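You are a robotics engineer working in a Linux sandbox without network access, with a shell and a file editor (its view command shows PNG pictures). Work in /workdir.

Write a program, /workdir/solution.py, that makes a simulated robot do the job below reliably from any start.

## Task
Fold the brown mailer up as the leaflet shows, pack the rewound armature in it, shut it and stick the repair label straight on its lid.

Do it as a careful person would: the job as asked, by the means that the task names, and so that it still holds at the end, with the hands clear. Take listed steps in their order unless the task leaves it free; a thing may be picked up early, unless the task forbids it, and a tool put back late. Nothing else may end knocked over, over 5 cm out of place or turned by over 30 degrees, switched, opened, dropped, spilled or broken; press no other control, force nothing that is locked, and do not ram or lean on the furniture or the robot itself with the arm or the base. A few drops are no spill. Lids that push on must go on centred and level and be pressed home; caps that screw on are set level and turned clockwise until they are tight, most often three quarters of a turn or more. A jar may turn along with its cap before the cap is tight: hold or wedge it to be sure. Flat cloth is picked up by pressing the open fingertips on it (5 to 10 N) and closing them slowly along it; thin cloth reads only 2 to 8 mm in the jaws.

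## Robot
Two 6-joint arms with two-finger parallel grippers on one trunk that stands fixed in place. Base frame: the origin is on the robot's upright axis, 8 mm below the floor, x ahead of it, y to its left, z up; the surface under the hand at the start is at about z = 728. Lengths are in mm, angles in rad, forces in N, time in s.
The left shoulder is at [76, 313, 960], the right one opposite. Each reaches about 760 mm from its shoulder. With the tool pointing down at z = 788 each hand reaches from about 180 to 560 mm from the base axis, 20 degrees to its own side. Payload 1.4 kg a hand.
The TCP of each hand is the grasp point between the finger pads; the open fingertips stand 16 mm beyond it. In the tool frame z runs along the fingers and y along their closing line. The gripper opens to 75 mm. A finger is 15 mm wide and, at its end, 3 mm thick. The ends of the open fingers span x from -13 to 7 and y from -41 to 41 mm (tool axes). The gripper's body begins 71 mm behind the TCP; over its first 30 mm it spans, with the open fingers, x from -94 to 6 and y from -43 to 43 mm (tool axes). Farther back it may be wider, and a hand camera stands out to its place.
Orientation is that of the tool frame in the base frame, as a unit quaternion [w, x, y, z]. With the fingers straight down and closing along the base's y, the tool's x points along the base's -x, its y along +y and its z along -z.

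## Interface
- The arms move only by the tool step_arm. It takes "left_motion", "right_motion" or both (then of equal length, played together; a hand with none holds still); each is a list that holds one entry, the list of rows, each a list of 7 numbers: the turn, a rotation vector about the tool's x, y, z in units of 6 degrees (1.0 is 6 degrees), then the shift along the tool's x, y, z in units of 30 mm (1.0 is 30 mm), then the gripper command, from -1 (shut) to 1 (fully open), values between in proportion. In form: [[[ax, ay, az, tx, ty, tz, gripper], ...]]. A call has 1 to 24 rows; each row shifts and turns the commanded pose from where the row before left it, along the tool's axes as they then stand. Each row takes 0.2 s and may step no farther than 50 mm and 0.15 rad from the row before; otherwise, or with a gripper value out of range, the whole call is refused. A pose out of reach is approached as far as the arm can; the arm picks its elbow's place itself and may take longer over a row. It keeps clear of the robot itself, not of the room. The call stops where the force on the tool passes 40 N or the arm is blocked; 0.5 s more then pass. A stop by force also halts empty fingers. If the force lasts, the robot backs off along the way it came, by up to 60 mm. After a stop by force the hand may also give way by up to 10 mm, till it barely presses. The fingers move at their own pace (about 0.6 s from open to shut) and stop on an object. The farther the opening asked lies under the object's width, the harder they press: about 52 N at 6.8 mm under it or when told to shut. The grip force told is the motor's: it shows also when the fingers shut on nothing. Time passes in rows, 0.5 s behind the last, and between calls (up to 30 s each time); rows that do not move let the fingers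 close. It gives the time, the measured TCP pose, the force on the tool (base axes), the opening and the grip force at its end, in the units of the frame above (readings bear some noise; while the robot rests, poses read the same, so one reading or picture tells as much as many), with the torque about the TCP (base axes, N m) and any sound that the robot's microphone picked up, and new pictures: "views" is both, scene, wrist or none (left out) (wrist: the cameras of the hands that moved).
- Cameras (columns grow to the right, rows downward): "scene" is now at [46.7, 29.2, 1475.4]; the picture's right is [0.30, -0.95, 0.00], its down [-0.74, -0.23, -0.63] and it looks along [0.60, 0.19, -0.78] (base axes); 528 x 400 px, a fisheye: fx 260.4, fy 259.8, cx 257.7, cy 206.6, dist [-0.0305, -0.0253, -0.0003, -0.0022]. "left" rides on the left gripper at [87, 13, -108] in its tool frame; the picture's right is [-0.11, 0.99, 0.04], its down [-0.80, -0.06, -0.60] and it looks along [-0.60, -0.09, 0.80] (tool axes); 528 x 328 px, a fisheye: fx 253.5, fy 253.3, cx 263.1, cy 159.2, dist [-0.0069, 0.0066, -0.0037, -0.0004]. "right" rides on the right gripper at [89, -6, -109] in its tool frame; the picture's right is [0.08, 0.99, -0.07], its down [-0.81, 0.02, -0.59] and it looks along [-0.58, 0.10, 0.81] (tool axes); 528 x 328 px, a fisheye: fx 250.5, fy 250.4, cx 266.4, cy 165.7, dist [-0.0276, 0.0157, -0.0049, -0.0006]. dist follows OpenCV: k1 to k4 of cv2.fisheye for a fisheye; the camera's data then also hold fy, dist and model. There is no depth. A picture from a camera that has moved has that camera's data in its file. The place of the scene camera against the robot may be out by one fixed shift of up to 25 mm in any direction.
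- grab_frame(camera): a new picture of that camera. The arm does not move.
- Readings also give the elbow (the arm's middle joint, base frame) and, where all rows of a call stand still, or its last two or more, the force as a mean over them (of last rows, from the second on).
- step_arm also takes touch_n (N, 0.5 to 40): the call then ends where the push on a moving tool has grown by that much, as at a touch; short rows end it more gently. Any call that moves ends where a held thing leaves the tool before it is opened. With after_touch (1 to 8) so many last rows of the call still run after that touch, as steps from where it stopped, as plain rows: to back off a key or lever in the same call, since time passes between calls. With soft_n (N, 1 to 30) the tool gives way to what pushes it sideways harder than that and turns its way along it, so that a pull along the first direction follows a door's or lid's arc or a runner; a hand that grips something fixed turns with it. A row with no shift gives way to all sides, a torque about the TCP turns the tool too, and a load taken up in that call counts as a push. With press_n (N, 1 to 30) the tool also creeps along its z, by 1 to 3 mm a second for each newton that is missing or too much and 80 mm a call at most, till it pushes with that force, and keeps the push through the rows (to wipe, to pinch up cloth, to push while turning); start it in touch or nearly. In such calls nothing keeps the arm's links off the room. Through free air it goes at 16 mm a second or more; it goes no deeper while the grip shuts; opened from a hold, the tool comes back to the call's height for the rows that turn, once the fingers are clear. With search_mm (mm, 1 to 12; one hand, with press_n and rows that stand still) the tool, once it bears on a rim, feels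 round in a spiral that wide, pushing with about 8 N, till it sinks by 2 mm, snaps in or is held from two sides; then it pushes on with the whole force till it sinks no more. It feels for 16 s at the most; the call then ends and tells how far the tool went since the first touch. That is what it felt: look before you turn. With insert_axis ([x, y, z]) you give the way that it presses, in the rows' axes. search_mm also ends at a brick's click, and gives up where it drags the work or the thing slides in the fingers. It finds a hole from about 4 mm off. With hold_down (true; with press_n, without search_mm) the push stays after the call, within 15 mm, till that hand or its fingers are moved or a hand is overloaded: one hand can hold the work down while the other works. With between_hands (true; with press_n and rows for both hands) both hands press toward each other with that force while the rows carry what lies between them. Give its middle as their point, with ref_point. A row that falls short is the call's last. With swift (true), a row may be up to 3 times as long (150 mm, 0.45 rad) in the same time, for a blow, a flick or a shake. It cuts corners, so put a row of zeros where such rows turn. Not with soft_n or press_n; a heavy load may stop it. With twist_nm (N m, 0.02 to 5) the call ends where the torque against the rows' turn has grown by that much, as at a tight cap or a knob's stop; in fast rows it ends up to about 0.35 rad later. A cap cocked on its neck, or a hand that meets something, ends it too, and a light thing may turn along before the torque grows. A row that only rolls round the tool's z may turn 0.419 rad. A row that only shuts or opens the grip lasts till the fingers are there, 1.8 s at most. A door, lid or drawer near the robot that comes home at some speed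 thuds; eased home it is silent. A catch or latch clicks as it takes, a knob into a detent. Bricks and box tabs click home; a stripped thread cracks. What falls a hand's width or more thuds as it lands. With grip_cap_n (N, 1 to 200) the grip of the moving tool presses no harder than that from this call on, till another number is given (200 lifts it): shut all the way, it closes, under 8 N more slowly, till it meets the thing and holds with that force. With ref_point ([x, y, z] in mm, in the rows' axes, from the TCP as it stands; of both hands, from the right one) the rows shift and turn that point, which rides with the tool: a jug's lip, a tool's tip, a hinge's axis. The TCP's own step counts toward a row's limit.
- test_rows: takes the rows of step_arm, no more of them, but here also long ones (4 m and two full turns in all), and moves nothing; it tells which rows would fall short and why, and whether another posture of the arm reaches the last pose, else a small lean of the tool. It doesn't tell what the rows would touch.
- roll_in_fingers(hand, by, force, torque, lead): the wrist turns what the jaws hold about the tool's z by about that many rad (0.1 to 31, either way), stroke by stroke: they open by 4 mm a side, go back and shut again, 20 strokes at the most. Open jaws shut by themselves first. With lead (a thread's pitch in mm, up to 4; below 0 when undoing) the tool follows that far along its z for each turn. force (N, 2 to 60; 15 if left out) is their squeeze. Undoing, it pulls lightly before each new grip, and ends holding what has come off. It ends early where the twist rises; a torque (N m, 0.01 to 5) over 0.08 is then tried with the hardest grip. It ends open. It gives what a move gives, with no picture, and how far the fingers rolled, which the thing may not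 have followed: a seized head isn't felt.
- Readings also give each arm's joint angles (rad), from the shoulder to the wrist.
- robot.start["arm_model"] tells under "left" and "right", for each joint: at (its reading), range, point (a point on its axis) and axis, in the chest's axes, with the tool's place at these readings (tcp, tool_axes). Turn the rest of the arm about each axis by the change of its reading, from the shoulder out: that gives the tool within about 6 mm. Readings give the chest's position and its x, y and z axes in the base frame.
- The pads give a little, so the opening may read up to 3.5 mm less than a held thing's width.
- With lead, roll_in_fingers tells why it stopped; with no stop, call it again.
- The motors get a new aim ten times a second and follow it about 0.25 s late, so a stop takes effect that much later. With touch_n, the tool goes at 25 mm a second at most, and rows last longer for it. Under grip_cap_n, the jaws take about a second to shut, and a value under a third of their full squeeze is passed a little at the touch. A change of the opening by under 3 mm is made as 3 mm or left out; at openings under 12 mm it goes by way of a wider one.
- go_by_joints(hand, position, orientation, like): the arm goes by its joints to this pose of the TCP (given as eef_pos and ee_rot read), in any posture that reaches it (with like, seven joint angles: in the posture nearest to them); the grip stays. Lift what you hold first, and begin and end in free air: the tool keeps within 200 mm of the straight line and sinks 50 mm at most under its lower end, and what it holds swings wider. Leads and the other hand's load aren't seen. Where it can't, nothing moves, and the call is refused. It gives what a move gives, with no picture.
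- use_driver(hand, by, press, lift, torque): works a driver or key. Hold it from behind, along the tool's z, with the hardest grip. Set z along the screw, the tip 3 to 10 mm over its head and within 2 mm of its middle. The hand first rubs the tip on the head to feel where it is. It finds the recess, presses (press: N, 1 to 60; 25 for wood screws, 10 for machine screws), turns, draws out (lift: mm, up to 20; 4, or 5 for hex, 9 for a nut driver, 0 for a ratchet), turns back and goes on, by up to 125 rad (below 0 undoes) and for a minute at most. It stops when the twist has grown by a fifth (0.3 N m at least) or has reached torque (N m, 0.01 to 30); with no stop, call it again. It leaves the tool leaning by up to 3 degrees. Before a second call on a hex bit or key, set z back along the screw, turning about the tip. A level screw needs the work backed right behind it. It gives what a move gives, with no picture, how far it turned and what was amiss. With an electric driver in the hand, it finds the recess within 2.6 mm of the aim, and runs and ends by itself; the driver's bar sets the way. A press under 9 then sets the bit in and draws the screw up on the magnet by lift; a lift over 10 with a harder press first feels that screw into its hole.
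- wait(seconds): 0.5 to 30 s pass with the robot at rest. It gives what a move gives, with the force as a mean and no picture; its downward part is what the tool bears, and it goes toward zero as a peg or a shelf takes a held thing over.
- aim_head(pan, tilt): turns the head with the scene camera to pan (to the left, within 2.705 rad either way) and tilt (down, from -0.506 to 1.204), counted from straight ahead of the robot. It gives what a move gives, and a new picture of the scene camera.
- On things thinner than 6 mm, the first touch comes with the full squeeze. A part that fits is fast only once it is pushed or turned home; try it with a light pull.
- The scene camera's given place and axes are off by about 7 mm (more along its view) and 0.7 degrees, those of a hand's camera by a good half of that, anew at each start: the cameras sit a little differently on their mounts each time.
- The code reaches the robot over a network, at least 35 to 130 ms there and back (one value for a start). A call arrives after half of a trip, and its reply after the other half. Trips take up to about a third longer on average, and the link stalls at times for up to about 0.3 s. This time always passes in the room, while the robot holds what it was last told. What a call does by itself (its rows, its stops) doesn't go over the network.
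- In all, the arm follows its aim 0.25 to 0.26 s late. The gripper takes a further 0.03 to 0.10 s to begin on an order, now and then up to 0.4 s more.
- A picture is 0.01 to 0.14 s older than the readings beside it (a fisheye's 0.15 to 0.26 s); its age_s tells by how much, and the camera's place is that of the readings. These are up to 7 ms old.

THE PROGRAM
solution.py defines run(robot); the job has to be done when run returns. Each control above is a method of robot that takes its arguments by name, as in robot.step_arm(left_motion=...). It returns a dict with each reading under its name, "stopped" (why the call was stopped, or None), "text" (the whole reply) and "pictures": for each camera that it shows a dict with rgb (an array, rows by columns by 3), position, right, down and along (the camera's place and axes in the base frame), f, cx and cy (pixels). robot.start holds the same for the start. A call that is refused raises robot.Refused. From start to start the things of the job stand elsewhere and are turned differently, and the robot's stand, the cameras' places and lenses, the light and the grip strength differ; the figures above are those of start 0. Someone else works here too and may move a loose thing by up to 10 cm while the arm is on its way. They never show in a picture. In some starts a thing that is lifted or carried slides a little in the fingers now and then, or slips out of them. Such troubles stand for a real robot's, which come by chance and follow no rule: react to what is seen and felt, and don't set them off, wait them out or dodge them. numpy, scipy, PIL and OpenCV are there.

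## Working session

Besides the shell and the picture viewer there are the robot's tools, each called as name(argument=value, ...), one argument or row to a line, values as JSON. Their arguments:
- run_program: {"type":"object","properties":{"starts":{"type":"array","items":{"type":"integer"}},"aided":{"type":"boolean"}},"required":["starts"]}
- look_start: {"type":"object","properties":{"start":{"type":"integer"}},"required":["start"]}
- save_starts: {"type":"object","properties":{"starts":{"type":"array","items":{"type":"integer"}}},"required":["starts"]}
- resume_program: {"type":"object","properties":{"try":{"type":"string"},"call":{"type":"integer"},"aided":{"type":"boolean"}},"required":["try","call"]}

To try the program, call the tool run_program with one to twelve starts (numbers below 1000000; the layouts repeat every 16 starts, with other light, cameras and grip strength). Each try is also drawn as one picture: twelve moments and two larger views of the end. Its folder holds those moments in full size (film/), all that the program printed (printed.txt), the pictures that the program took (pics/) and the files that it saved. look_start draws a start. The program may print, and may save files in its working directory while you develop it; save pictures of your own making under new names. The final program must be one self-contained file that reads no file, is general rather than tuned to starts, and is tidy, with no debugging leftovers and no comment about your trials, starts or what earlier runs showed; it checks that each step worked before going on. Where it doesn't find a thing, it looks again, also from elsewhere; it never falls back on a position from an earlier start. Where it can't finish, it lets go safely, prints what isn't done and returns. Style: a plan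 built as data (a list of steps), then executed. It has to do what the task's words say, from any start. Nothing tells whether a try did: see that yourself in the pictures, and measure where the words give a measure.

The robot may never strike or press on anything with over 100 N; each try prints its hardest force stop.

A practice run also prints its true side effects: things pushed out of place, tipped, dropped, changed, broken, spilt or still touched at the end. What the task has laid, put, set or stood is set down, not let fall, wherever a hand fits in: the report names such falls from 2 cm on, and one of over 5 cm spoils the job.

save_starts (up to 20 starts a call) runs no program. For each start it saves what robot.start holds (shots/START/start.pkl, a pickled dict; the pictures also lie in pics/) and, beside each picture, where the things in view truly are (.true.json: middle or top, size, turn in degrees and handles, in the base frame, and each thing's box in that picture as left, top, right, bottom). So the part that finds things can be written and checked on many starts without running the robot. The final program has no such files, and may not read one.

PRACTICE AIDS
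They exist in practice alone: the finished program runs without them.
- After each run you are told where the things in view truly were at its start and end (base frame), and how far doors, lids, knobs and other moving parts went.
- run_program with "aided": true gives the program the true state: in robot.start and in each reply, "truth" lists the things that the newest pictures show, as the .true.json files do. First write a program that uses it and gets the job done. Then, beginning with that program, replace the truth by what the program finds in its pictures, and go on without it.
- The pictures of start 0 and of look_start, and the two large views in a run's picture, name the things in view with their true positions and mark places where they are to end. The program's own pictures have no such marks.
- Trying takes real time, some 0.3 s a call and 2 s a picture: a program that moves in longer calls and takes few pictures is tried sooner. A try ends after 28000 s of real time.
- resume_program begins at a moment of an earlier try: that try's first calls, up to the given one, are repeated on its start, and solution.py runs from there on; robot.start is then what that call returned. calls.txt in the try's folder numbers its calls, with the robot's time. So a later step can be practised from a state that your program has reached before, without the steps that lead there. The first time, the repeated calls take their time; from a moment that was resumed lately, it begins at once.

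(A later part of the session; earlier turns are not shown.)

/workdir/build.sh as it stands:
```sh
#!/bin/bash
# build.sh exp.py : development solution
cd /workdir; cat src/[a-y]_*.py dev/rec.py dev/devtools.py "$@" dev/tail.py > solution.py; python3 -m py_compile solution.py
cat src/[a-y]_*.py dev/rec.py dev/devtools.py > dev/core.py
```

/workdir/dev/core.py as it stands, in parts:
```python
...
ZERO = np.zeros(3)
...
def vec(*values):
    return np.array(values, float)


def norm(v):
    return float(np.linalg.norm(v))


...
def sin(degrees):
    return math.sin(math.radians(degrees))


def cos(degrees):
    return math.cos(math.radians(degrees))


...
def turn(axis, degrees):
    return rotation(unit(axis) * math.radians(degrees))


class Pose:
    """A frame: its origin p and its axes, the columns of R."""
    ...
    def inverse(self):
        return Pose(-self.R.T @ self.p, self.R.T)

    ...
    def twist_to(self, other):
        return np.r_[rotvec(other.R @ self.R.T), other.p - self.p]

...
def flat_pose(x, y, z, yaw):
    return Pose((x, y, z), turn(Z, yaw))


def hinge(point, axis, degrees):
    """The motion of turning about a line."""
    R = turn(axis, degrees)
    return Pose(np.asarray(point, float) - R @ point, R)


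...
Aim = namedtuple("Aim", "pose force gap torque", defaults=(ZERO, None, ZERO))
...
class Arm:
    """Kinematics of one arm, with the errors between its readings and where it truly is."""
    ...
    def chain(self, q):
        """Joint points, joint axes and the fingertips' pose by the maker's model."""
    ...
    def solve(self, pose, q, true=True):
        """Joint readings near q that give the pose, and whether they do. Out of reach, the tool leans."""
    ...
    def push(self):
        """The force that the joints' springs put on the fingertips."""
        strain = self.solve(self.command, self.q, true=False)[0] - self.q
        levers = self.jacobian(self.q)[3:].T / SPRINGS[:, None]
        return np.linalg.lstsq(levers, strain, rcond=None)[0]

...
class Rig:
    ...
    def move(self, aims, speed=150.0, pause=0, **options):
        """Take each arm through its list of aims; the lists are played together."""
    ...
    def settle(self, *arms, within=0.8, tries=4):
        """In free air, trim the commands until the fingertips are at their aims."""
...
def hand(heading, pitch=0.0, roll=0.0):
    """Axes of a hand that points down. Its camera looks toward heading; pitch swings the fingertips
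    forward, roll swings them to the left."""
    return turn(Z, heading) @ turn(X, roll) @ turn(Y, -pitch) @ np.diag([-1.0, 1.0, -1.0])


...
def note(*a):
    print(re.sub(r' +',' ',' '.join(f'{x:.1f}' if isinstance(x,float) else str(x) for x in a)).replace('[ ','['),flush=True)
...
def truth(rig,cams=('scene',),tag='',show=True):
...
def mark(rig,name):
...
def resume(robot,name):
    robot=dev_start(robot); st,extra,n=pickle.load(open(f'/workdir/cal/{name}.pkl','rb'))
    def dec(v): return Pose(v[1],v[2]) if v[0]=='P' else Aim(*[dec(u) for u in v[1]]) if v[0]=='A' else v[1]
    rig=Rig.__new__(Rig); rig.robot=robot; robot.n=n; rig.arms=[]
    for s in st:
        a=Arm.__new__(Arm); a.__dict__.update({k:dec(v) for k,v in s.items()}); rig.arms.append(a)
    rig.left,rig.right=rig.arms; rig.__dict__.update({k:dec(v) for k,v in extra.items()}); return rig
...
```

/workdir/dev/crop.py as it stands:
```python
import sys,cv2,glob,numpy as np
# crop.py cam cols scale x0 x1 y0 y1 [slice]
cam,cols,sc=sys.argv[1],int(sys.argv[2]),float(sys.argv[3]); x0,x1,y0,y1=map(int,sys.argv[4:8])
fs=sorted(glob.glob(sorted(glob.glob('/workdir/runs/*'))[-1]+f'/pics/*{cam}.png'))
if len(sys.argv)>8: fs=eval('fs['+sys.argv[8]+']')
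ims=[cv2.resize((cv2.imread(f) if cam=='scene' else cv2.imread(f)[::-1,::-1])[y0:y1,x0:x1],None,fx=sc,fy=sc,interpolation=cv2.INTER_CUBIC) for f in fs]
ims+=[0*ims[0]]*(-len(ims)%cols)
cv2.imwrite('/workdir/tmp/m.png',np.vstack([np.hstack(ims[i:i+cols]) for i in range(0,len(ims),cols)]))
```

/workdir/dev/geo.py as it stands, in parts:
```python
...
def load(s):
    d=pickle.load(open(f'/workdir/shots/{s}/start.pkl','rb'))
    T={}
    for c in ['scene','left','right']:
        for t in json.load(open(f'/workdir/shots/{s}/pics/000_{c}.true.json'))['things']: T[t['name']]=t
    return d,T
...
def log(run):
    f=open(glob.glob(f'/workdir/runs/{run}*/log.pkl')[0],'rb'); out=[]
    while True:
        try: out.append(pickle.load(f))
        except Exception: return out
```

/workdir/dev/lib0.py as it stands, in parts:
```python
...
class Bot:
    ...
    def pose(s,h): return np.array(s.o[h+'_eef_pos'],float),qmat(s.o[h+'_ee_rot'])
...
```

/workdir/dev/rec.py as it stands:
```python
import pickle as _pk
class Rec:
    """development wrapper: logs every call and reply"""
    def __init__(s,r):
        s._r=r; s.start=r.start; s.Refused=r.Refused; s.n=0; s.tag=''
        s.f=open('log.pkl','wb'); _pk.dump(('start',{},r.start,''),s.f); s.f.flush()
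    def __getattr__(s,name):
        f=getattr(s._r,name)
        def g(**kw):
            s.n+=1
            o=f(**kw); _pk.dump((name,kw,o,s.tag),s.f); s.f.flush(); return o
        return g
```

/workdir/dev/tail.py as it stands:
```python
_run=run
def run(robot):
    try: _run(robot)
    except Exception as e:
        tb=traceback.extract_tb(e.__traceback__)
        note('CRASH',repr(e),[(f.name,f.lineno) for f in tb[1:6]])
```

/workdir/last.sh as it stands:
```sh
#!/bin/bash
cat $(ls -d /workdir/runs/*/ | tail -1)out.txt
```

View /workdir/tmp/m.png

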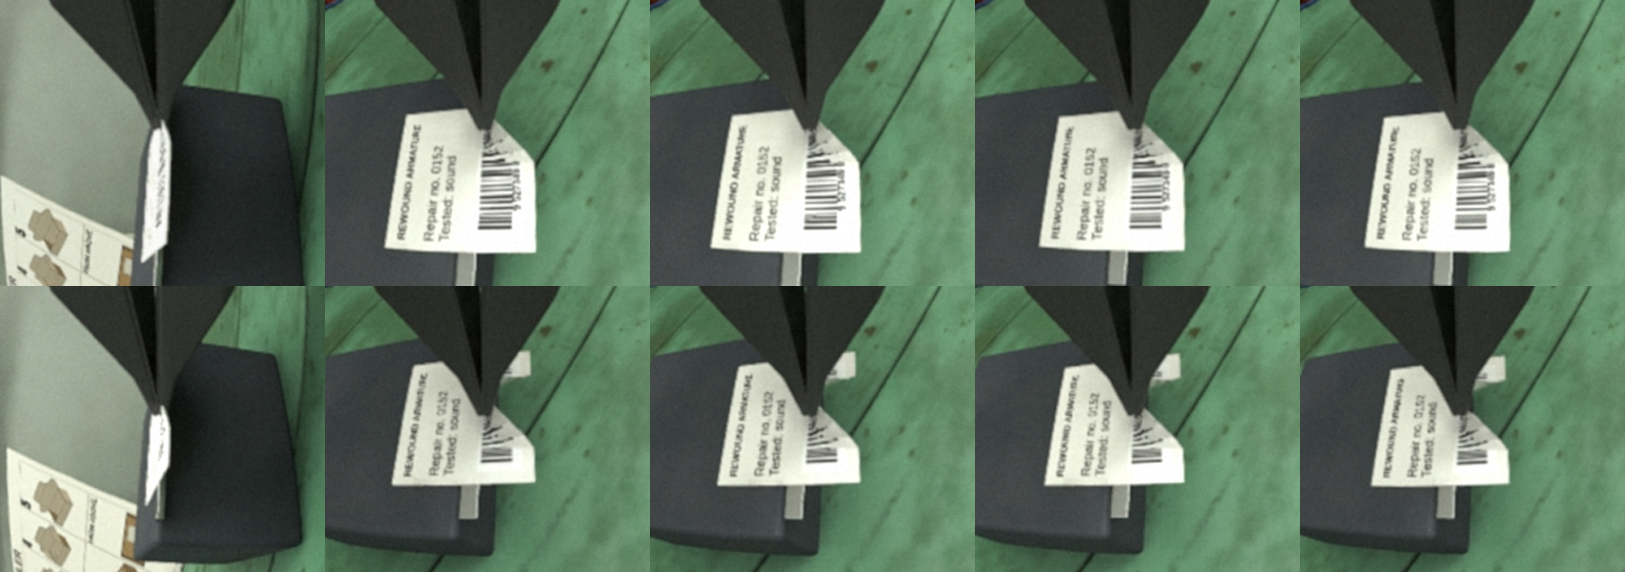

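```bash
cd /workdir && for r in 066 067 068; do echo == $r; sed -n '/^def lab/,/^_run=run/p' runs/${r}_start7/solution.py | tail -n +5 | head -16; cat runs/${r}_start7/out.txt | cut -c1-150; done; python3 - <<'EOF'
import sys; sys.path.insert(0,'dev')
from geo import *
L=log('070')
for n,kw,o,t in L[-16:-10]:
    if n=='step_arm': print(o['text'][:900]); break
print([ (k,v) for k,v in L[-5][2].items() if k not in('text','pictures','truth','arm_model')][:30])
EOF
```

```text
== 066
def run(robot):
    rig=resume(robot,'y6'); L,R=rig.arms
    F=flat_pose(413,-435,798.3,36); inc=45; H=hand(-90,0,90-inc)
    G=lambda x,z=0,gap=30,H=H:Aim(F*Pose((x,0,z),H),ZERO,gap)
    rig.move({L:Aim(Pose((330,310,890),hand(-10)),gap=60),R:[G(-60,50),G(-50)]}); rig.settle(R); lab(rig,'before')
    rig.move({R:G(-17)},40); lab(rig,'in')
    rig.move({R:G(-17,0,0)},60,grip_cap_n=200); note(R.gap); lab(rig,'shut'); mark(rig,'z1')
    for x,z in ((-18,8),(-22,20),(-35,40),(-50,80)):
        rig.move({R:G(x,z,0)},30); note(R.push()); lab(rig,'pull')
    mark(rig,'z2')
_run=run
#458 before B=91 F=89 Lo=89 Lt=94 Lw=89 Ri=84 Ro=89 Rt=94 box=(400, 15, 724, -93, 0) lid=91 tuck=88
{'centre': [413.0, -435.0, 798.0], 'size': [70.0, 66.0, 0.0], 'yaw': -54.0, 'tilt': 0, 'foot_top_z': [798.0, 799.0]}
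#460 in 
{'centre': [413.0, -435.0, 798.0], 'size': [70.0, 66.0, 0.0], 'yaw': -54.0, 'tilt': 0, 'foot_top_z': [798.0, 799.0]}
0.0
#462 shut 
{'centre': [413.0, -435.0, 806.0], 'size': [70.0, 66.0, 0.0], 'yaw': -54.0, 'tilt': 0, 'foot_top_z': [798.0, 814.0]}
MARK z1 462
[-3.3 -2.7 3. ]
#464 pull 
{'centre': [413.0, -435.0, 806.0], 'size': [70.0, 66.0, 0.0], 'yaw': -54.0, 'tilt': 0, 'foot_top_z': [798.0, 814.0]}
[-6.8 -4.9 8.5]
#466 pull 
{'centre': [412.0, -436.0, 806.0], 'size': [70.0, 66.0, 0.0], 'yaw': -54.0, 'tilt': 0, 'foot_top_z': [798.0, 814.0]}
[-6.5 -4.9 15.3]
#468 pull Rw=89
{'centre': [392.0, -446.0, 807.0], 'size': [70.0, 66.0, 0.0], 'yaw': -54.0, 'tilt': 0, 'foot_top_z': [798.0, 816.0]}
[-4.6 -4.7 18.3]
#470 pull 
{'centre': [374.0, -457.0, 831.0], 'size': [70.0, 66.0, 0.0], 'yaw': -53.0, 'tilt': 16, 'foot_top_z': [816.0, 846.0]}
MARK z2 470
== 067
def run(robot):
    rig=resume(robot,'y6'); L,R=rig.arms
    F=flat_pose(413,-435,798.3,36); inc=15; H=hand(-90,0,90-inc)
    G=lambda x,z=0,gap=30,f=ZERO,H=H:Aim(F*Pose((x,0,z),H),F.R@vec(*f),gap)
    rig.move({L:Aim(Pose((330,310,890),hand(-10)),gap=60),R:[G(-60,50),G(-50)]}); rig.settle(R)
    rig.move({R:G(-24)},40); rig.settle(R); lab(rig,'in')
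    rig.move({R:G(-24,0,0)},60,grip_cap_n=200); lab(rig,'shut'); mark(rig,'z1')
    for tag,P in (('up',[G(-22,8,0,(0,0,2))]),('up2',[G(-16,16,0,(0,0,4))]),('over',[G(-5,20,0,(2,0,4))]),('over2',[G(10,20,0,(4,0,2))]),('out',[G(-16,12,0),G(-30,0,0,(-5,0,0))]),('down',[G(-24,-10,0,(-4,0,-4))])):
        rig.move({R:P},30,pause=3); note((F.inverse()*R.pose).p); t=lab(rig,tag)
        if t['foot_top_z'][0]>802: break
    mark(rig,'z2')
_run=run
462 in [413.0, -435.0, 798.0] -54.0 0 [798.0, 799.0] [454.0, -406.0, 760.0] [0.5 -0.5 0.6]
464 shut [413.0, -435.0, 801.0] -54.0 0 [798.0, 804.0] [454.0, -406.0, 760.0] [-0.5 -0.4 0.2]
MARK z1 464
[-23.1 -0.2 3.4]
466 up [413.0, -435.0, 802.0] -54.0 0 [798.0, 805.0] [454.0, -406.0, 760.0] [-1.5 -0. 3.1]
[-23.9 0.5 5.5]
468 up2 [413.0, -435.0, 802.0] -54.0 0 [798.0, 806.0] [454.0, -406.0, 760.0] [4.5 1.9 5. ]
[-17.3 -0.4 12.7]
470 over [418.0, -432.0, 809.0] -54.0 4 [803.0, 814.0] [456.0, -404.0, 765.0] [10.8 5.4 4. ]
MARK z2 470
== 068
def run(robot):
    rig=resume(robot,'z1'); L,R=rig.arms
    F=flat_pose(413,-435,798.3,36); inc=15; H=hand(-90,0,90-inc)
    G=lambda x,z=0,gap=30,f=ZERO,H=H:Aim(F*Pose((x,0,z),H),F.R@vec(*f),gap)
    for tag,P in (('out',[G(-24,3,0,(-2,0,0))]),('out',[G(-25,3,0,(-5,0,0))]),('out',[G(-27,3,0,(-8,0,0))]),('out',[G(-32,3,0,(-10,0,-2))]),('out',[G(-40,3,0,(-12,0,-6))])):
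        rig.move({R:P},30,pause=5); note((F.inverse()*R.pose).p); t=lab(rig,tag)
    mark(rig,'z2')
_run=run
[-24.3 -0.3 1.8]
466 out [413.0, -435.0, 801.0] -54.0 0 [798.0, 804.0] [454.0, -406.0, 760.0] [-2. -1.2 0.4]
[-25.3 -0.3 1.6]
468 out [413.0, -435.0, 801.0] -54.0 0 [798.0, 804.0] [454.0, -406.0, 760.0] [-5.8 -3.9 1. ]
[-25.8 0.1 2.1]
470 out [413.0, -435.0, 801.0] -54.0 0 [798.0, 804.0] [454.0, -406.0, 760.0] [-9.3 -6. 1.2]
[-26.9 0.8 1.2]
472 out [413.0, -435.0, 801.0] -54.0 0 [798.0, 804.0] [454.0, -406.0, 760.0] [-12.4 -8.9 0.1]
[-38.7 2. -2.5]
474 out [404.0, -441.0, 798.0] -55.0 7 [794.0, 802.0] [449.0, -410.0, 766.0] [-11.2 -8.9 -4. ]
MARK z2 474
time_s: 53.4
left_eef_pos: [368.3, 144.2, 938.5]
left_ee_rot: [0.001, 0.0, 1.0, 0.0]
left_force: [0.1, 0.3, 0.6]
left_ft_torque: [0.01, 0.01, 0.0]
left_grip_width: 74.9
left_grasp_force: 0.1
left_joint angles: [0.417, 0.443, 0.0, 1.445, 1.251, 1.571, 0.417]
left_elbow: [182.1, 246.1, 1198.2]
right_eef_pos: [392.8, -445.8, 808.1]
right_ee_rot: [0.25, 0.386, 0.682, 0.569]
right_force: [-0.2, 0.2, -0.5]
right_ft_torque: [0.01, 0.0, -0.01]
right_grip_width: 30.0
right_grasp_force: 0.1
right_joint angles: [-0.883, 0.857, 0.0, 1.998, 0.094, 0.234, 0.297]
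right_elbow: [199.0, -469.9, 1133.1]
right joints allow a turn about the tool's z of: [1.745, -2.443]
chest position: [-0.0, -0.1, 959.8]
chest axes: [[1.0, 0.0, 0.0], [0.0, 1.0, 0.0], [0.0, 0.0, 1.0]]
head pan, tilt: [0.068, 0.822]
[('stopped', None), ('taken', '')]
```

```bash
cd /workdir && cat > exp/e30.py <<'EOF'
def lab(rig,tag='',cams=('right',)):
    T=truth(rig,cams,tag,False)[2]; t=T.get('repair label'); f=T.get('label feeder',{})
    if t: note(rig.robot.n,tag,t['centre'],t['yaw'],t['tilt'],t['foot_top_z'],f.get('centre'),f.get('yaw'),f.get('tilt'),rig.right.push(),rig.right.gap)
    return t,f
def run(robot):
    rig=resume(robot,'w0'); L,R=rig.arms
    F=flat_pose(413,-435,798.3,36)
    def G(inc,T=0,up=0,gap=0,r=6,dz=0,y=0,roll=0,spin=0):
        d=vec(-cos(inc),0,sin(inc)); return Aim(F*hinge((0,11.7,0),X,roll)*Pose(vec(-11,y,dz)+r*d,hand(-90,0,90-inc)@turn(Z,spin)),F.R@(T*d+up*Z),gap)
    y=24
    rig.move({R:[G(12,gap=30,r=40,dz=2,y=y)]}); rig.settle(R); rig.move({R:G(12,gap=30,dz=1,y=y)},40); rig.settle(R)
    rig.move({R:G(12,dz=1,y=y)},60,grip_cap_n=200); lab(rig,'shut')
    for roll in (10,20,35,50):
        rig.move({R:G(12,0,5,y=y,roll=roll)},70,pause=5); note(roll,(F.inverse()*R.pose).p,np.degrees(norm(R.pose.twist_to(R.aim.pose)[:3])))
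        t,f=lab(rig,'roll')
        if t['foot_top_z'][0]>802 or f['tilt']>1: return
    for up in (9,14):
        rig.move({R:G(12,0,up,y=y,roll=50)},70,pause=5); note(roll,(F.inverse()*R.pose).p)
        t,f=lab(rig,'up')
        if t['foot_top_z'][0]>802 or f['tilt']>1: return
EOF
./build.sh exp/e30.py
```

```text
(no output)
```

resume_program(
  try="069_start7",
  call=6,
  aided=true,
)

```text
start 7: the program ran to its end; ended at 28 s after 21 calls; force stops 0; side effects: post label is still touched; picture: runs/071_start7/film.png
truly, at the start (base frame, mm): brown mailer middle [335.0, 4.0, 724.0], turned -75.0 degrees; rewound armature middle [213.0, 337.0, 741.0], turned 52.0 degrees; brown mailer inside top [339.0, 5.0, 726.0], turned -75.0 degrees; repair label middle [413.0, -435.0, 798.0], turned -54.0 degrees; brown mailer left back ear middle [378.0, 134.0, 724.0], turned to 0.0 degrees (shut 90.0, open 0.0); brown mailer left outer wall middle [302.0, 128.0, 724.0], turned to -0.0 degrees (shut 90.0, open 0.0); brown mailer left wall top middle [294.0, 160.0, 724.0], turned to -0.0 degrees (shut 90.0, open 0.0); brown mailer left lid wing middle [453.0, 147.0, 724.0], turned to 0.0 degrees (shut 90.0, open 0.0); brown mailer left inner wall middle [286.0, 191.0, 724.0], turned to -0.0 degrees (shut 90.0, open 0.0); brown mailer back wall middle [408.0, 24.0, 724.0], turned to -0.0 degrees (shut 90.0, open 0.0); brown mailer right inner wall middle [383.0, -182.0, 724.0], turned to -0.0 degrees (shut 90.0, open 0.0); brown mailer left front ear middle [234.0, 97.0, 724.0], turned to -0.0 degrees (shut 90.0, open 0.0); brown mailer right wall top middle [375.0, -151.0, 724.0], turned to -0.0 degrees (shut 90.0, open 0.0); brown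 mailer lid middle [480.0, 42.0, 724.0], turned to -0.0 degrees (shut 90.0, open 0.0); brown mailer right outer wall middle [367.0, -119.0, 724.0], turned to -0.0 degrees (shut 90.0, open 0.0); brown mailer right front ear middle [292.0, -126.0, 724.0], turned to -0.0 degrees (shut 90.0, open 0.0)
truly, at the end (base frame, mm): brown mailer middle [335.0, 4.0, 724.0], turned -75.0 degrees; rewound armature middle [213.0, 337.0, 741.0], turned 52.0 degrees; brown mailer inside top [339.0, 5.0, 726.0], turned -75.0 degrees; repair label middle [434.0, -443.0, 826.0], turned -50.0 degrees; label feeder middle [454.0, -406.0, 760.0], turned -54.0 degrees; brown mailer left back ear middle [378.0, 134.0, 724.0], turned to 0.0 degrees (shut 90.0, open 0.0); brown mailer left outer wall middle [302.0, 128.0, 724.0], turned to -0.0 degrees (shut 90.0, open 0.0); brown mailer left wall top middle [294.0, 160.0, 724.0], turned to -0.0 degrees (shut 90.0, open 0.0); brown mailer left lid wing middle [453.0, 147.0, 724.0], turned to 0.0 degrees (shut 90.0, open 0.0); brown mailer left inner wall middle [286.0, 191.0, 724.0], turned to -0.0 degrees (shut 90.0, open 0.0); brown mailer back wall middle [408.0, 24.0, 724.0], turned to -0.0 degrees (shut 90.0, open 0.0); brown mailer left front ear middle [234.0, 97.0, 724.0], turned to -0.0 degrees (shut 90.0, open 0.0); brown mailer lid middle [480.0, 42.0, 724.0], turned to -0.0 degrees (shut 90.0, open 0.0); brown mailer front wall middle [261.0, -15.0, 724.0], turned to 0.0 degrees (shut 90.0, open 0.0); brown mailer tuck flap middle [549.0, 60.0, 724.0], turned to -0.0 degrees (shut 90.0, open 0.0); brown mailer right inner wall middle [383.0, -182.0, 724.0], turned to -0.0 degrees (shut 90.0, open 0.0)
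truly, parts that move: brown mailer left back ear turns from 90 (shut) to 0 (open) degrees: 0 at the start, 0 to 0 on the way, 0 at the end; brown mailer left outer wall turns from 90 (shut) to 0 (open) degrees: -0 at the start, -0 to -0 on the way, -0 at the end; brown mailer left wall top turns from 90 (shut) to 0 (open) degrees: -0 at the start, -0 to -0 on the way, -0 at the end; brown mailer left lid wing turns from 90 (shut) to 0 (open) degrees: 0 at the start, 0 to 0 on the way, 0 at the end; brown mailer left inner wall turns from 90 (shut) to 0 (open) degrees: -0 at the start, -0 to -0 on the way, -0 at the end; brown mailer back wall turns from 90 (shut) to 0 (open) degrees: -0 at the start, -0 to -0 on the way, -0 at the end; brown mailer right inner wall turns from 90 (shut) to 0 (open) degrees: -0 at the start, -0 to -0 on the way, -0 at the end; brown mailer left front ear turns from 90 (shut) to 0 (open) degrees: -0 at the start, -0 to -0 on the way, -0 at the end
```

```bash
cd /workdir && ./last.sh; python3 dev/crop.py right 4 1.3 130 420 80 320
```

```text
15 shut [414.0, -435.0, 801.0] -54.0 0 [798.0, 804.0] [454.0, -406.0, 760.0] -54.0 0 [1.4 0.1 0.6] 0.0
10 [-15.2 18. 25.5] 5.2
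17 roll [419.0, -439.0, 813.0] -54.0 20 [798.0, 828.0] [454.0, -406.0, 760.0] -54.0 0 [1.3 2. 0.3] 0.0
20 [-13.3 15.8 28.6] 5.6
19 roll [423.0, -437.0, 815.0] -53.0 24 [798.0, 832.0] [454.0, -406.0, 760.0] -54.0 0 [3.2 -0.3 -0.3] 0.0
35 [-12.4 10. 30.7] 5.4
21 roll [427.0, -440.0, 817.0] -52.0 29 [798.0, 835.0] [454.0, -406.0, 760.0] -54.0 0 [-3.7 1.3 1.4] 0.0
50 [-11.5 5.9 29.8] 4.8
23 roll [431.0, -443.0, 816.0] -53.0 28 [798.0, 835.0] [454.0, -406.0, 760.0] -54.0 0 [0.4 -0.1 -0.4] 0.0
50 [-10.1 -3. 42.7]
25 up [435.0, -447.0, 823.0] -52.0 43 [798.0, 847.0] [454.0, -406.0, 760.0] -54.0 0 [1.2 0.5 0.1] 0.0
50 [-8.2 -4.7 50.2]
27 up [434.0, -443.0, 826.0] -50.0 54 [798.0, 855.0] [454.0, -406.0, 760.0] -54.0 0 [-10. 3.4 7. ] 0.0
```

View /workdir/tmp/m.png

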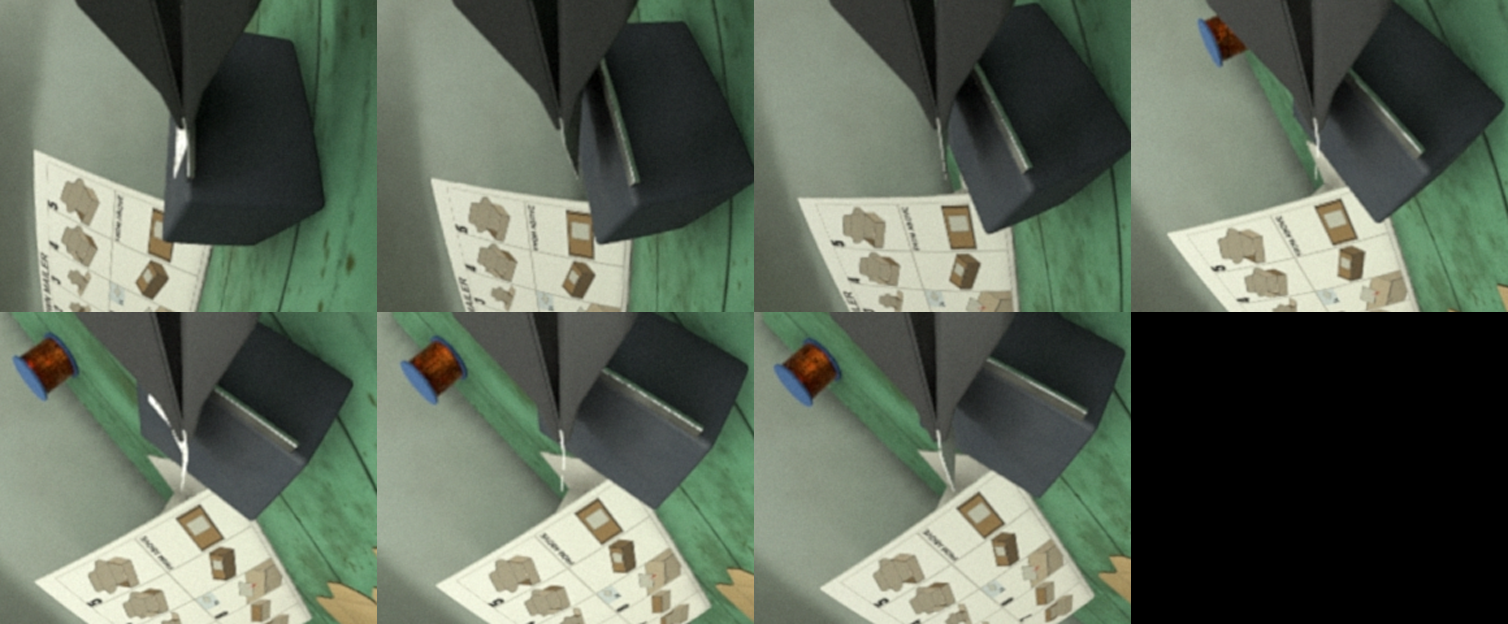

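```bash
cd /workdir && cat > exp/e30.py <<'EOF'
def lab(rig,tag='',cams=('right','scene')):
    T=truth(rig,cams,tag,False)[2]; t=T.get('repair label'); f=T.get('label feeder',{})
    if t: note(rig.robot.n,tag,t['centre'],t['yaw'],t['tilt'],t['foot_top_z'],f.get('centre'),f.get('yaw'),f.get('tilt'),rig.right.push(),rig.right.gap)
    return t,f
def run(robot):
    rig=resume(robot,'w0'); L,R=rig.arms
    rig.robot.aim_head(pan=-0.8,tilt=0.95)
    F=flat_pose(413,-435,798.3,36)
    def G(inc,T=0,up=0,gap=0,r=6,dz=0,y=0,roll=0,spin=0):
        d=vec(-cos(inc),0,sin(inc)); return Aim(F*hinge((0,y/2,0),X,roll)*Pose(vec(-11,y,dz)+r*d,hand(-90,0,90-inc)@turn(Z,spin)),F.R@(T*d+up*Z),gap)
    at=lambda:(F.inverse()*R.pose).p
    for y,steps in ((0,((3,0),(5,0),(5,3),(5,6),(5,10),(5,-3),(5,-6),(5,-10))),(-24,((3,0),(5,0),(5,-3),(5,-6),(5,-10))),(24,((3,0),(5,0),(5,3),(5,6),(5,10)))):
        rig.move({R:[G(12,gap=30,r=40,dz=2,y=y)]}); rig.settle(R); rig.move({R:G(12,gap=30,dz=1,y=y)},40); rig.settle(R)
        rig.move({R:G(12,dz=1,y=y)},60,grip_cap_n=200)
        for up,roll in steps:
            rig.move({R:G(12,0,up,y=y,roll=roll)},70,pause=2); note(y,up,roll,at(),R.push())
            if at()[2]>11: break
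        else:
            rig.move({R:[G(12,y=y),G(12,y=y,gap=30),G(12,gap=30,r=40,dz=2,y=y)]},70); continue
        lab(rig,'off')
        for dz in (30,45,70):
            rig.move({R:G(12,y=y,dz=dz)},70); note(at()); lab(rig,'up')
        return
EOF
./build.sh exp/e30.py
```

```text
(no output)
```

resume_program(
  try="069_start7",
  call=6,
  aided=true,
)

```text
start 7: the program ran to its end; ended at 41 s after 36 calls; force stops 0; side effects: post label is still touched; picture: runs/072_start7/film.png
truly, at the start (base frame, mm): brown mailer middle [335.0, 4.0, 724.0], turned -75.0 degrees; rewound armature middle [213.0, 337.0, 741.0], turned 52.0 degrees; brown mailer inside top [339.0, 5.0, 726.0], turned -75.0 degrees; repair label middle [413.0, -435.0, 798.0], turned -54.0 degrees; brown mailer left back ear middle [378.0, 134.0, 724.0], turned to 0.0 degrees (shut 90.0, open 0.0); brown mailer left outer wall middle [302.0, 128.0, 724.0], turned to -0.0 degrees (shut 90.0, open 0.0); brown mailer left wall top middle [294.0, 160.0, 724.0], turned to -0.0 degrees (shut 90.0, open 0.0); brown mailer left lid wing middle [453.0, 147.0, 724.0], turned to 0.0 degrees (shut 90.0, open 0.0); brown mailer left inner wall middle [286.0, 191.0, 724.0], turned to -0.0 degrees (shut 90.0, open 0.0); brown mailer back wall middle [408.0, 24.0, 724.0], turned to -0.0 degrees (shut 90.0, open 0.0); brown mailer right inner wall middle [383.0, -182.0, 724.0], turned to -0.0 degrees (shut 90.0, open 0.0); brown mailer left front ear middle [234.0, 97.0, 724.0], turned to -0.0 degrees (shut 90.0, open 0.0); brown mailer right wall top middle [375.0, -151.0, 724.0], turned to -0.0 degrees (shut 90.0, open 0.0); brown mailer lid middle [480.0, 42.0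, 724.0], turned to -0.0 degrees (shut 90.0, open 0.0); brown mailer right outer wall middle [367.0, -119.0, 724.0], turned to -0.0 degrees (shut 90.0, open 0.0); brown mailer right front ear middle [292.0, -126.0, 724.0], turned to -0.0 degrees (shut 90.0, open 0.0)
truly, at the end (base frame, mm): brown mailer middle [335.0, 4.0, 724.0], turned -75.0 degrees; rewound armature middle [213.0, 337.0, 741.0], turned 52.0 degrees; brown mailer inside top [339.0, 5.0, 726.0], turned -75.0 degrees; repair label middle [415.0, -434.0, 866.0], turned -51.0 degrees; label feeder middle [454.0, -407.0, 760.0], turned -53.0 degrees; brown mailer left back ear middle [378.0, 134.0, 724.0], turned to 0.0 degrees (shut 90.0, open 0.0); brown mailer left outer wall middle [302.0, 128.0, 724.0], turned to -0.0 degrees (shut 90.0, open 0.0); brown mailer left wall top middle [294.0, 160.0, 724.0], turned to -0.0 degrees (shut 90.0, open 0.0); brown mailer left lid wing middle [453.0, 147.0, 724.0], turned to 0.0 degrees (shut 90.0, open 0.0); brown mailer left inner wall middle [286.0, 191.0, 724.0], turned to -0.0 degrees (shut 90.0, open 0.0); brown mailer back wall middle [408.0, 24.0, 724.0], turned to -0.0 degrees (shut 90.0, open 0.0); brown mailer left front ear middle [234.0, 97.0, 724.0], turned to -0.0 degrees (shut 90.0, open 0.0); brown mailer lid middle [480.0, 42.0, 724.0], turned to -0.0 degrees (shut 90.0, open 0.0); brown mailer front wall middle [261.0, -15.0, 724.0], turned to 0.0 degrees (shut 90.0, open 0.0); brown mailer tuck flap middle [549.0, 60.0, 724.0], turned to -0.0 degrees (shut 90.0, open 0.0); brown mailer right back ear middle [436.0, -88.0, 724.0], turned to 0.0 degrees (shut 90.0, open 0.0)
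truly, parts that move: brown mailer left back ear turns from 90 (shut) to 0 (open) degrees: 0 at the start, 0 to 0 on the way, 0 at the end; brown mailer left outer wall turns from 90 (shut) to 0 (open) degrees: -0 at the start, -0 to -0 on the way, -0 at the end; brown mailer left wall top turns from 90 (shut) to 0 (open) degrees: -0 at the start, -0 to -0 on the way, -0 at the end; brown mailer left lid wing turns from 90 (shut) to 0 (open) degrees: 0 at the start, 0 to 0 on the way, 0 at the end; brown mailer left inner wall turns from 90 (shut) to 0 (open) degrees: -0 at the start, -0 to -0 on the way, -0 at the end; brown mailer back wall turns from 90 (shut) to 0 (open) degrees: -0 at the start, -0 to -0 on the way, -0 at the end; brown mailer right inner wall turns from 90 (shut) to 0 (open) degrees: -0 at the start, -0 to -0 on the way, -0 at the end; brown mailer left front ear turns from 90 (shut) to 0 (open) degrees: -0 at the start, -0 to -0 on the way, -0 at the end
```

```bash
cd /workdir && ./last.sh; python3 dev/crop.py scene 4 4 215 305 150 240
```

```text
0 3 0 [-20.1 1.8 2.2] [5.7 1.4 2.8]
0 5 0 [-21.1 2.1 3.4] [5.8 2.1 4.4]
0 5 3 [-21.2 1. 3.8] [3.7 2.8 4.4]
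0 5 6 [-21.7 -1.4 5.6] [7.5 2.6 3.8]
0 5 10 [-21.3 -4.1 7.7] [5.1 3.2 3.6]
0 5 -3 [-21.2 -0. 2.9] [5. 2. 3.4]
0 5 -6 [-21.5 -0.1 3.2] [5.4 1.6 3.7]
0 5 -10 [-21.1 -0.4 3.1] [3. 1.3 3.9]
-24 3 0 [-20.7 -24.5 2. ] [5.4 1.3 3.1]
-24 5 0 [-21.7 -23.9 3.3] [8.2 1.4 4.5]
-24 5 -3 [-14.6 -21.9 11.4] [3.8 -0.1 1.9]
33 off [415.0, -432.0, 806.0] -52.0 14 [798.0, 815.0] [454.0, -407.0, 760.0] -53.0 0 [3.8 -0.1 1.9] 0.0
[-16.2 -23.5 33.3]
36 up [415.0, -433.0, 828.0] -51.0 20 [816.0, 840.0] [454.0, -407.0, 760.0] -53.0 0 [1.6 -0.2 -0.1] 0.0
[-15.2 -23.6 46.8]
39 up [415.0, -433.0, 841.0] -51.0 20 [828.0, 853.0] [454.0, -407.0, 760.0] -53.0 0 [-0.6 -0.1 -0. ] 0.0
[-15.9 -24.1 71.9]
42 up [415.0, -434.0, 866.0] -51.0 20 [853.0, 878.0] [454.0, -407.0, 760.0] -53.0 0 [1.7 -0.4 -0.1] 0.0
```

View /workdir/tmp/m.png

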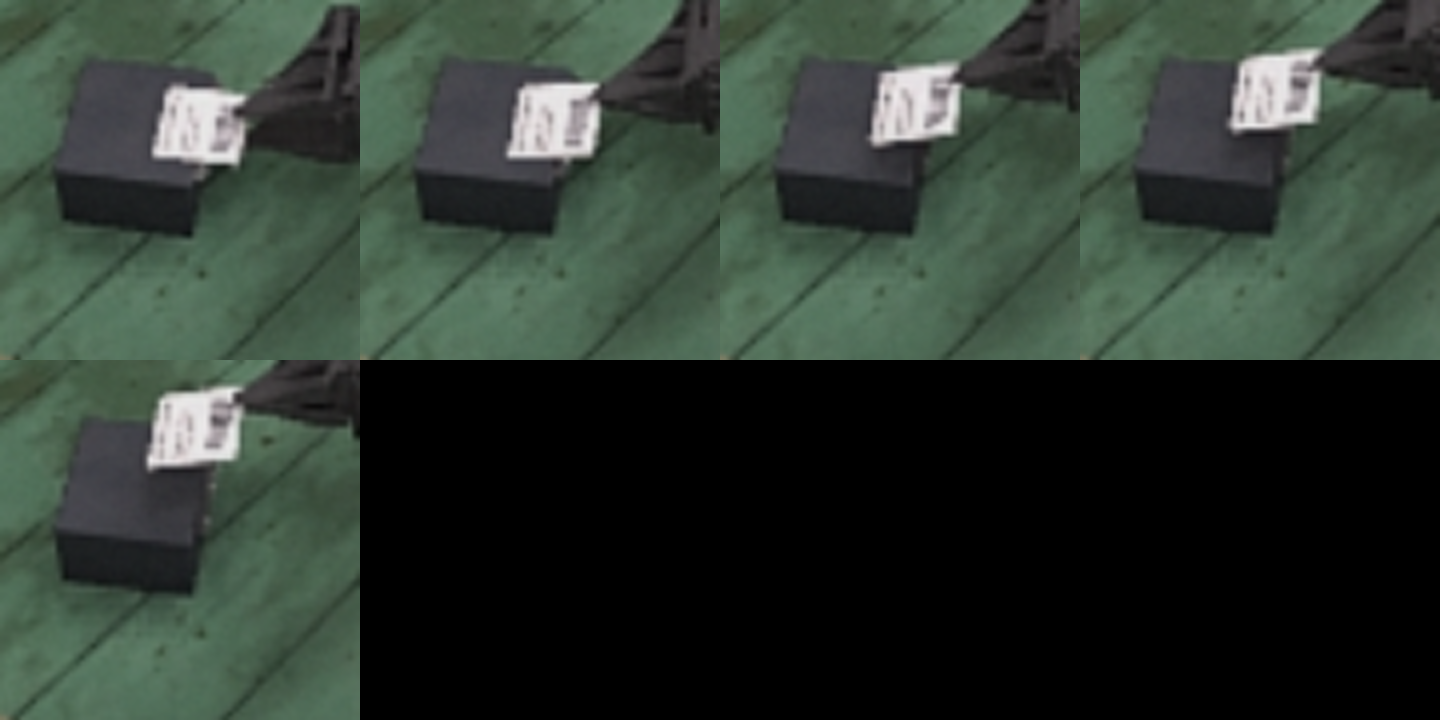

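```bash
cd /workdir && cat > exp/e30.py <<'EOF'
def lab(rig,tag='',cams=('right','scene')):
    T=truth(rig,cams,tag,False)[2]; t=T.get('repair label'); f=T.get('label feeder',{})
    if t: note(rig.robot.n,tag,t['centre'],t['yaw'],t['tilt'],t['foot_top_z'],f.get('centre'),f.get('yaw'),f.get('tilt'),rig.right.push(),rig.right.gap)
    return t,f
def run(robot):
    rig=resume(robot,'w0'); L,R=rig.arms
    rig.robot.aim_head(pan=-0.8,tilt=0.95)
    F=flat_pose(413,-435,798.3,36); y=-24; inc=60
    def G(inc,up=0,gap=0,r=8,dz=0,y=y,spin=0):
        d=vec(-cos(inc),0,sin(inc)); return Aim(F*Pose(vec(-11,y,dz)+r*d,hand(-90,0,90-inc)@turn(Z,spin)),F.R@(up*Z),gap)
    def A(th,gap,off=0,dz=0):
        d=vec(-cos(inc),0,sin(inc)); n=vec(sin(inc),0,cos(inc))
        return Aim(F*Pose(vec(-11-22*cos(th),y,22*sin(th)+dz)-14*d+(gap/2-off)*n,hand(-90,0,90-inc)),ZERO,gap)
    at=lambda:(F.inverse()*R.pose).p
    rig.move({R:[G(12,gap=30,r=50,dz=2,y=0),G(12,gap=30,r=50,dz=40,y=0),A(0,60,5,35)]}); rig.settle(R); rig.move({R:A(0,60,5)},60); rig.settle(R)
    rig.move({R:[A(0,55),A(15,46),A(30,34)]},40); lab(rig,'30',('right',))
    rig.move({R:[A(45,20),A(60,0)]},40,grip_cap_n=200,pause=2); lab(rig,'shut',('right',)); z0=at()[2]; mark(rig,'w2')
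    for up,spin in ((5,0),(5,-2),(5,-4),(5,-7),(5,-10),(5,-15),(8,-15),(8,-22),(5,0),(5,5),(5,10),(8,15)):
        rig.move({R:G(inc,up,spin=spin)},70,pause=2); note(up,spin,at(),R.push(),np.degrees(R.aim_q-R.q)[5],R.gap)
        if at()[2]>z0+7: break
    lab(rig,'off')
    if at()[2]>z0+7:
        for dz in (25,45,70):
            rig.move({R:G(inc,dz=dz)},70); note(at()); lab(rig,'up',('scene',))
EOF
./build.sh exp/e30.py
```

```text
(no output)
```

resume_program(
  try="069_start7",
  call=6,
  aided=true,
)

```text
start 7: the program ran to its end; ended at 29 s after 26 calls; force stops 0; side effects: post label is still touched; picture: runs/073_start7/film.png
truly, at the start (base frame, mm): brown mailer middle [335.0, 4.0, 724.0], turned -75.0 degrees; rewound armature middle [213.0, 337.0, 741.0], turned 52.0 degrees; brown mailer inside top [339.0, 5.0, 726.0], turned -75.0 degrees; repair label middle [413.0, -435.0, 798.0], turned -54.0 degrees; brown mailer left back ear middle [378.0, 134.0, 724.0], turned to 0.0 degrees (shut 90.0, open 0.0); brown mailer left outer wall middle [302.0, 128.0, 724.0], turned to -0.0 degrees (shut 90.0, open 0.0); brown mailer left wall top middle [294.0, 160.0, 724.0], turned to -0.0 degrees (shut 90.0, open 0.0); brown mailer left lid wing middle [453.0, 147.0, 724.0], turned to 0.0 degrees (shut 90.0, open 0.0); brown mailer left inner wall middle [286.0, 191.0, 724.0], turned to -0.0 degrees (shut 90.0, open 0.0); brown mailer back wall middle [408.0, 24.0, 724.0], turned to -0.0 degrees (shut 90.0, open 0.0); brown mailer right inner wall middle [383.0, -182.0, 724.0], turned to -0.0 degrees (shut 90.0, open 0.0); brown mailer left front ear middle [234.0, 97.0, 724.0], turned to -0.0 degrees (shut 90.0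, open 0.0); brown mailer right wall top middle [375.0, -151.0, 724.0], turned to -0.0 degrees (shut 90.0, open 0.0); brown mailer lid middle [480.0, 42.0, 724.0], turned to -0.0 degrees (shut 90.0, open 0.0); brown mailer right outer wall middle [367.0, -119.0, 724.0], turned to -0.0 degrees (shut 90.0, open 0.0); brown mailer right front ear middle [292.0, -126.0, 724.0], turned to -0.0 degrees (shut 90.0, open 0.0)
truly, at the end (base frame, mm): brown mailer middle [335.0, 4.0, 724.0], turned -75.0 degrees; rewound armature middle [213.0, 337.0, 741.0], turned 52.0 degrees; brown mailer inside top [339.0, 5.0, 726.0], turned -75.0 degrees; repair label middle [411.0, -440.0, 854.0], turned -54.0 degrees; label feeder middle [454.0, -406.0, 760.0], turned -54.0 degrees; brown mailer left back ear middle [378.0, 134.0, 724.0], turned to 0.0 degrees (shut 90.0, open 0.0); brown mailer left outer wall middle [302.0, 128.0, 724.0], turned to -0.0 degrees (shut 90.0, open 0.0); brown mailer left wall top middle [294.0, 160.0, 724.0], turned to -0.0 degrees (shut 90.0, open 0.0); brown mailer left lid wing middle [453.0, 147.0, 724.0], turned to 0.0 degrees (shut 90.0, open 0.0); brown mailer left inner wall middle [286.0, 191.0, 724.0], turned to -0.0 degrees (shut 90.0, open 0.0); brown mailer back wall middle [408.0, 24.0, 724.0], turned to -0.0 degrees (shut 90.0, open 0.0); brown mailer left front ear middle [234.0, 97.0, 724.0], turned to -0.0 degrees (shut 90.0, open 0.0); brown mailer lid middle [480.0, 42.0, 724.0], turned to -0.0 degrees (shut 90.0, open 0.0); brown mailer front wall middle [261.0, -15.0, 724.0], turned to 0.0 degrees (shut 90.0, open 0.0); brown mailer tuck flap middle [549.0, 60.0, 724.0], turned to -0.0 degrees (shut 90.0, open 0.0); brown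 mailer right back ear middle [436.0, -88.0, 724.0], turned to 0.0 degrees (shut 90.0, open 0.0)
truly, parts that move: brown mailer left back ear turns from 90 (shut) to 0 (open) degrees: 0 at the start, 0 to 0 on the way, 0 at the end; brown mailer left outer wall turns from 90 (shut) to 0 (open) degrees: -0 at the start, -0 to -0 on the way, -0 at the end; brown mailer left wall top turns from 90 (shut) to 0 (open) degrees: -0 at the start, -0 to -0 on the way, -0 at the end; brown mailer left lid wing turns from 90 (shut) to 0 (open) degrees: 0 at the start, 0 to 0 on the way, 0 at the end; brown mailer left inner wall turns from 90 (shut) to 0 (open) degrees: -0 at the start, -0 to -0 on the way, -0 at the end; brown mailer back wall turns from 90 (shut) to 0 (open) degrees: -0 at the start, -0 to -0 on the way, -0 at the end; brown mailer right inner wall turns from 90 (shut) to 0 (open) degrees: -0 at the start, -0 to -0 on the way, -0 at the end; brown mailer left front ear turns from 90 (shut) to 0 (open) degrees: -0 at the start, -0 to -0 on the way, -0 at the end
```

```bash
cd /workdir && ./last.sh; python3 dev/crop.py scene 4 3 215 305 150 240
```

```text
19 30 [413.0, -434.0, 805.0] -54.0 0 [798.0, 812.0] [454.0, -406.0, 760.0] -54.0 0 [-0.6 -0.4 1.7] 33.8
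21 shut [413.0, -432.0, 808.0] -54.0 0 [798.0, 818.0] [454.0, -406.0, 760.0] -54.0 0 [0.4 0.2 0.8] 0.0
MARK w2 21
5 0 [-15.7 -23. 9.3] [0.4 0.2 5.3] 0.0 0.0
5 -2 [-14.7 -21.8 9.8] [0.6 0.1 5.1] -0.1 0.0
5 -4 [-14.7 -21. 15.6] [1.4 0.3 2.8] -0.7 0.0
26 off [413.0, -431.0, 812.0] -54.0 13 [798.0, 825.0] [454.0, -406.0, 760.0] -54.0 0 [1.4 0.3 2.8] 0.0
[-15.8 -23.3 31.9]
28 up [415.0, -433.0, 819.0] -57.0 32 [798.0, 840.0] [454.0, -406.0, 760.0] -54.0 0 [0. -0.5 1.3] 0.0
[-14.9 -23.2 50.7]
30 up [411.0, -439.0, 829.0] -55.0 65 [798.0, 859.0] [454.0, -406.0, 760.0] -54.0 0 [-0.6 -0.6 1.9] 0.0
[-14.1 -23.2 76.3]
32 up [411.0, -440.0, 854.0] -54.0 63 [823.0, 885.0] [454.0, -406.0, 760.0] -54.0 0 [-0.5 -0.6 1.7] 0.0
```

```bash
cd /workdir && cat > dev/labreach.py <<'EOF'
import sys; sys.path.insert(0,'/workdir/dev')
from core import *
import geo
HAND=np.array([(x,y,z) for x,ys,z in ((6,43,-87),(-94,43,-87),(6,43,-117),(-94,43,-117),(105,25,-110),(105,25,-145),(60,25,-145)) for y in(-ys,ys)],float)
def grip(s,inc,psi,c,r=8,dz=0):
    tile=hinge((-11,0,0),Y,inc)
    return Pose((0,0,dz))*tile*Pose((-11-r,s*24,0),turn(Z,-psi)@hand(-90,0,90)@turn(Z,0 if c>0 else 180))
def margin(a,pose,F,table,half):
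    best=None
    for q6 in (-1.5,1.5):
        q,ok=a.solve(pose,vec(0,.5,1.5,1,1.57,q6))
        if ok: break
    if not ok: return -99
    P=pose(HAND); pts=a.chain(q)[0]
    d=lambda p:np.hypot(np.maximum(p[:,0]-160,0),np.maximum(p[:,2]-893,0)).min()
    base=np.hypot(P[:,0]-60,P[:,1]+300).min()-60
    Q=F.inverse()(P); over=np.maximum.reduce([Q[:,2],half[0]-Q[:,0],Q[:,0]-half[1],abs(Q[:,1])-half[2]]).min()
    return min(d(P)-10,d(pts[3:])-45,base,over-8,P[:,2].min()-table-10,2*np.degrees(np.minimum(q-a.low,a.high-q)).min())
for k in range(16):
    d,T=geo.load(k); a=Arm('right',d); 
    x,y,h=[(393,-305,17),(325,-393,-12),(546,-177,4),(336,-315,-4),(428,-301,-19),(468,-492,34),(635,-89,-18),(413,-435,36),(262,-366,-16),(492,-316,28),(414,-255,-32),(581,-209,37),(509,-291,-17),(467,-336,15),(488,-410,-8),(502,-206,26)][k]
    F=flat_pose(x,y,797,h); out=[]
    for c in (1,-1):
        for psi in (-25,0,25,45):
            ok=[f"{inc}" for inc in (35,50,60,70,80) if min(margin(a,F*grip(1 if psi>=0 else -1,inc,psi,c,r,dz),F,722,(-9,112,62)) for r,dz in((8,0),(8,70)))>8]
            out.append(f"{c:+d}/{psi}:"+(ok[0]+'-'+ok[-1] if ok else '--'))
    print(k,' '.join(out))
for h in (-8,0,8):
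    F=flat_pose(390,-10,784,h); out=[]
    for c in (1,-1):
        for psi in (-25,0,25,45):
            ok=[f"{inc}" for inc in (25,35,50,60,70,80) if min(margin(a,F*grip(1 if psi>=0 else -1,inc,psi,c,r,dz),F,722,(-50,50,120)) for r,dz in((8,0),(8,70)))>8]
            out.append(f"{c:+d}/{psi}:"+(ok[0]+'-'+ok[-1] if ok else '--'))
    print('box',h,' '.join(out))
EOF
time python3 dev/labreach.py
```

```text
0 +1/-25:35-80 +1/0:35-80 +1/25:50-80 +1/45:50-80 -1/-25:-- -1/0:50-80 -1/25:50-80 -1/45:35-80
1 +1/-25:60-80 +1/0:60-80 +1/25:60-80 +1/45:-- -1/-25:-- -1/0:60-80 -1/25:50-80 -1/45:50-80
2 +1/-25:35-80 +1/0:35-80 +1/25:35-80 +1/45:-- -1/-25:35-80 -1/0:35-80 -1/25:35-70 -1/45:35-60
3 +1/-25:50-80 +1/0:60-80 +1/25:60-80 +1/45:-- -1/-25:50-80 -1/0:50-80 -1/25:50-80 -1/45:50-80
4 +1/-25:35-80 +1/0:35-80 +1/25:-- +1/45:-- -1/-25:35-80 -1/0:35-80 -1/25:35-80 -1/45:35-70
5 +1/-25:-- +1/0:35-80 +1/25:35-80 +1/45:35-80 -1/-25:-- -1/0:-- -1/25:-- -1/45:--
6 +1/-25:35-35 +1/0:-- +1/25:-- +1/45:-- -1/-25:35-70 -1/0:35-35 -1/25:-- -1/45:--
7 +1/-25:-- +1/0:35-80 +1/25:35-80 +1/45:50-80 -1/-25:-- -1/0:-- -1/25:-- -1/45:--
8 +1/-25:-- +1/0:-- +1/25:80-80 +1/45:-- -1/-25:-- -1/0:80-80 -1/25:60-80 -1/45:60-80
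9 +1/-25:35-70 +1/0:35-80 +1/25:35-80 +1/45:35-80 -1/-25:-- -1/0:35-80 -1/25:35-80 -1/45:35-80
10 +1/-25:50-80 +1/0:-- +1/25:-- +1/45:-- -1/-25:35-80 -1/0:35-80 -1/25:35-80 -1/45:--
11 +1/-25:35-50 +1/0:35-80 +1/25:35-80 +1/45:35-80 -1/-25:-- -1/0:35-80 -1/25:35-80 -1/45:35-80
12 +1/-25:35-80 +1/0:35-80 +1/25:-- +1/45:-- -1/-25:35-80 -1/0:35-80 -1/25:35-80 -1/45:35-50
13 +1/-25:35-80 +1/0:35-80 +1/25:35-80 +1/45:35-80 -1/-25:-- -1/0:35-80 -1/25:35-80 -1/45:35-80
14 +1/-25:35-80 +1/0:35-80 +1/25:35-80 +1/45:35-80 -1/-25:35-80 -1/0:35-80 -1/25:35-80 -1/45:35-80
15 +1/-25:35-80 +1/0:35-80 +1/25:35-80 +1/45:35-80 -1/-25:-- -1/0:35-80 -1/25:35-80 -1/45:35-80
box -8 +1/-25:-- +1/0:-- +1/25:-- +1/45:-- -1/-25:50-80 -1/0:25-80 -1/25:-- -1/45:--
box 0 +1/-25:-- +1/0:-- +1/25:-- +1/45:-- -1/-25:50-80 -1/0:35-80 -1/25:25-60 -1/45:--
box 8 +1/-25:35-80 +1/0:-- +1/25:-- +1/45:-- -1/-25:50-80 -1/0:35-80 -1/25:25-70 -1/45:--
real	0m13.275s
user	0m12.826s
sys	0m0.179s
```

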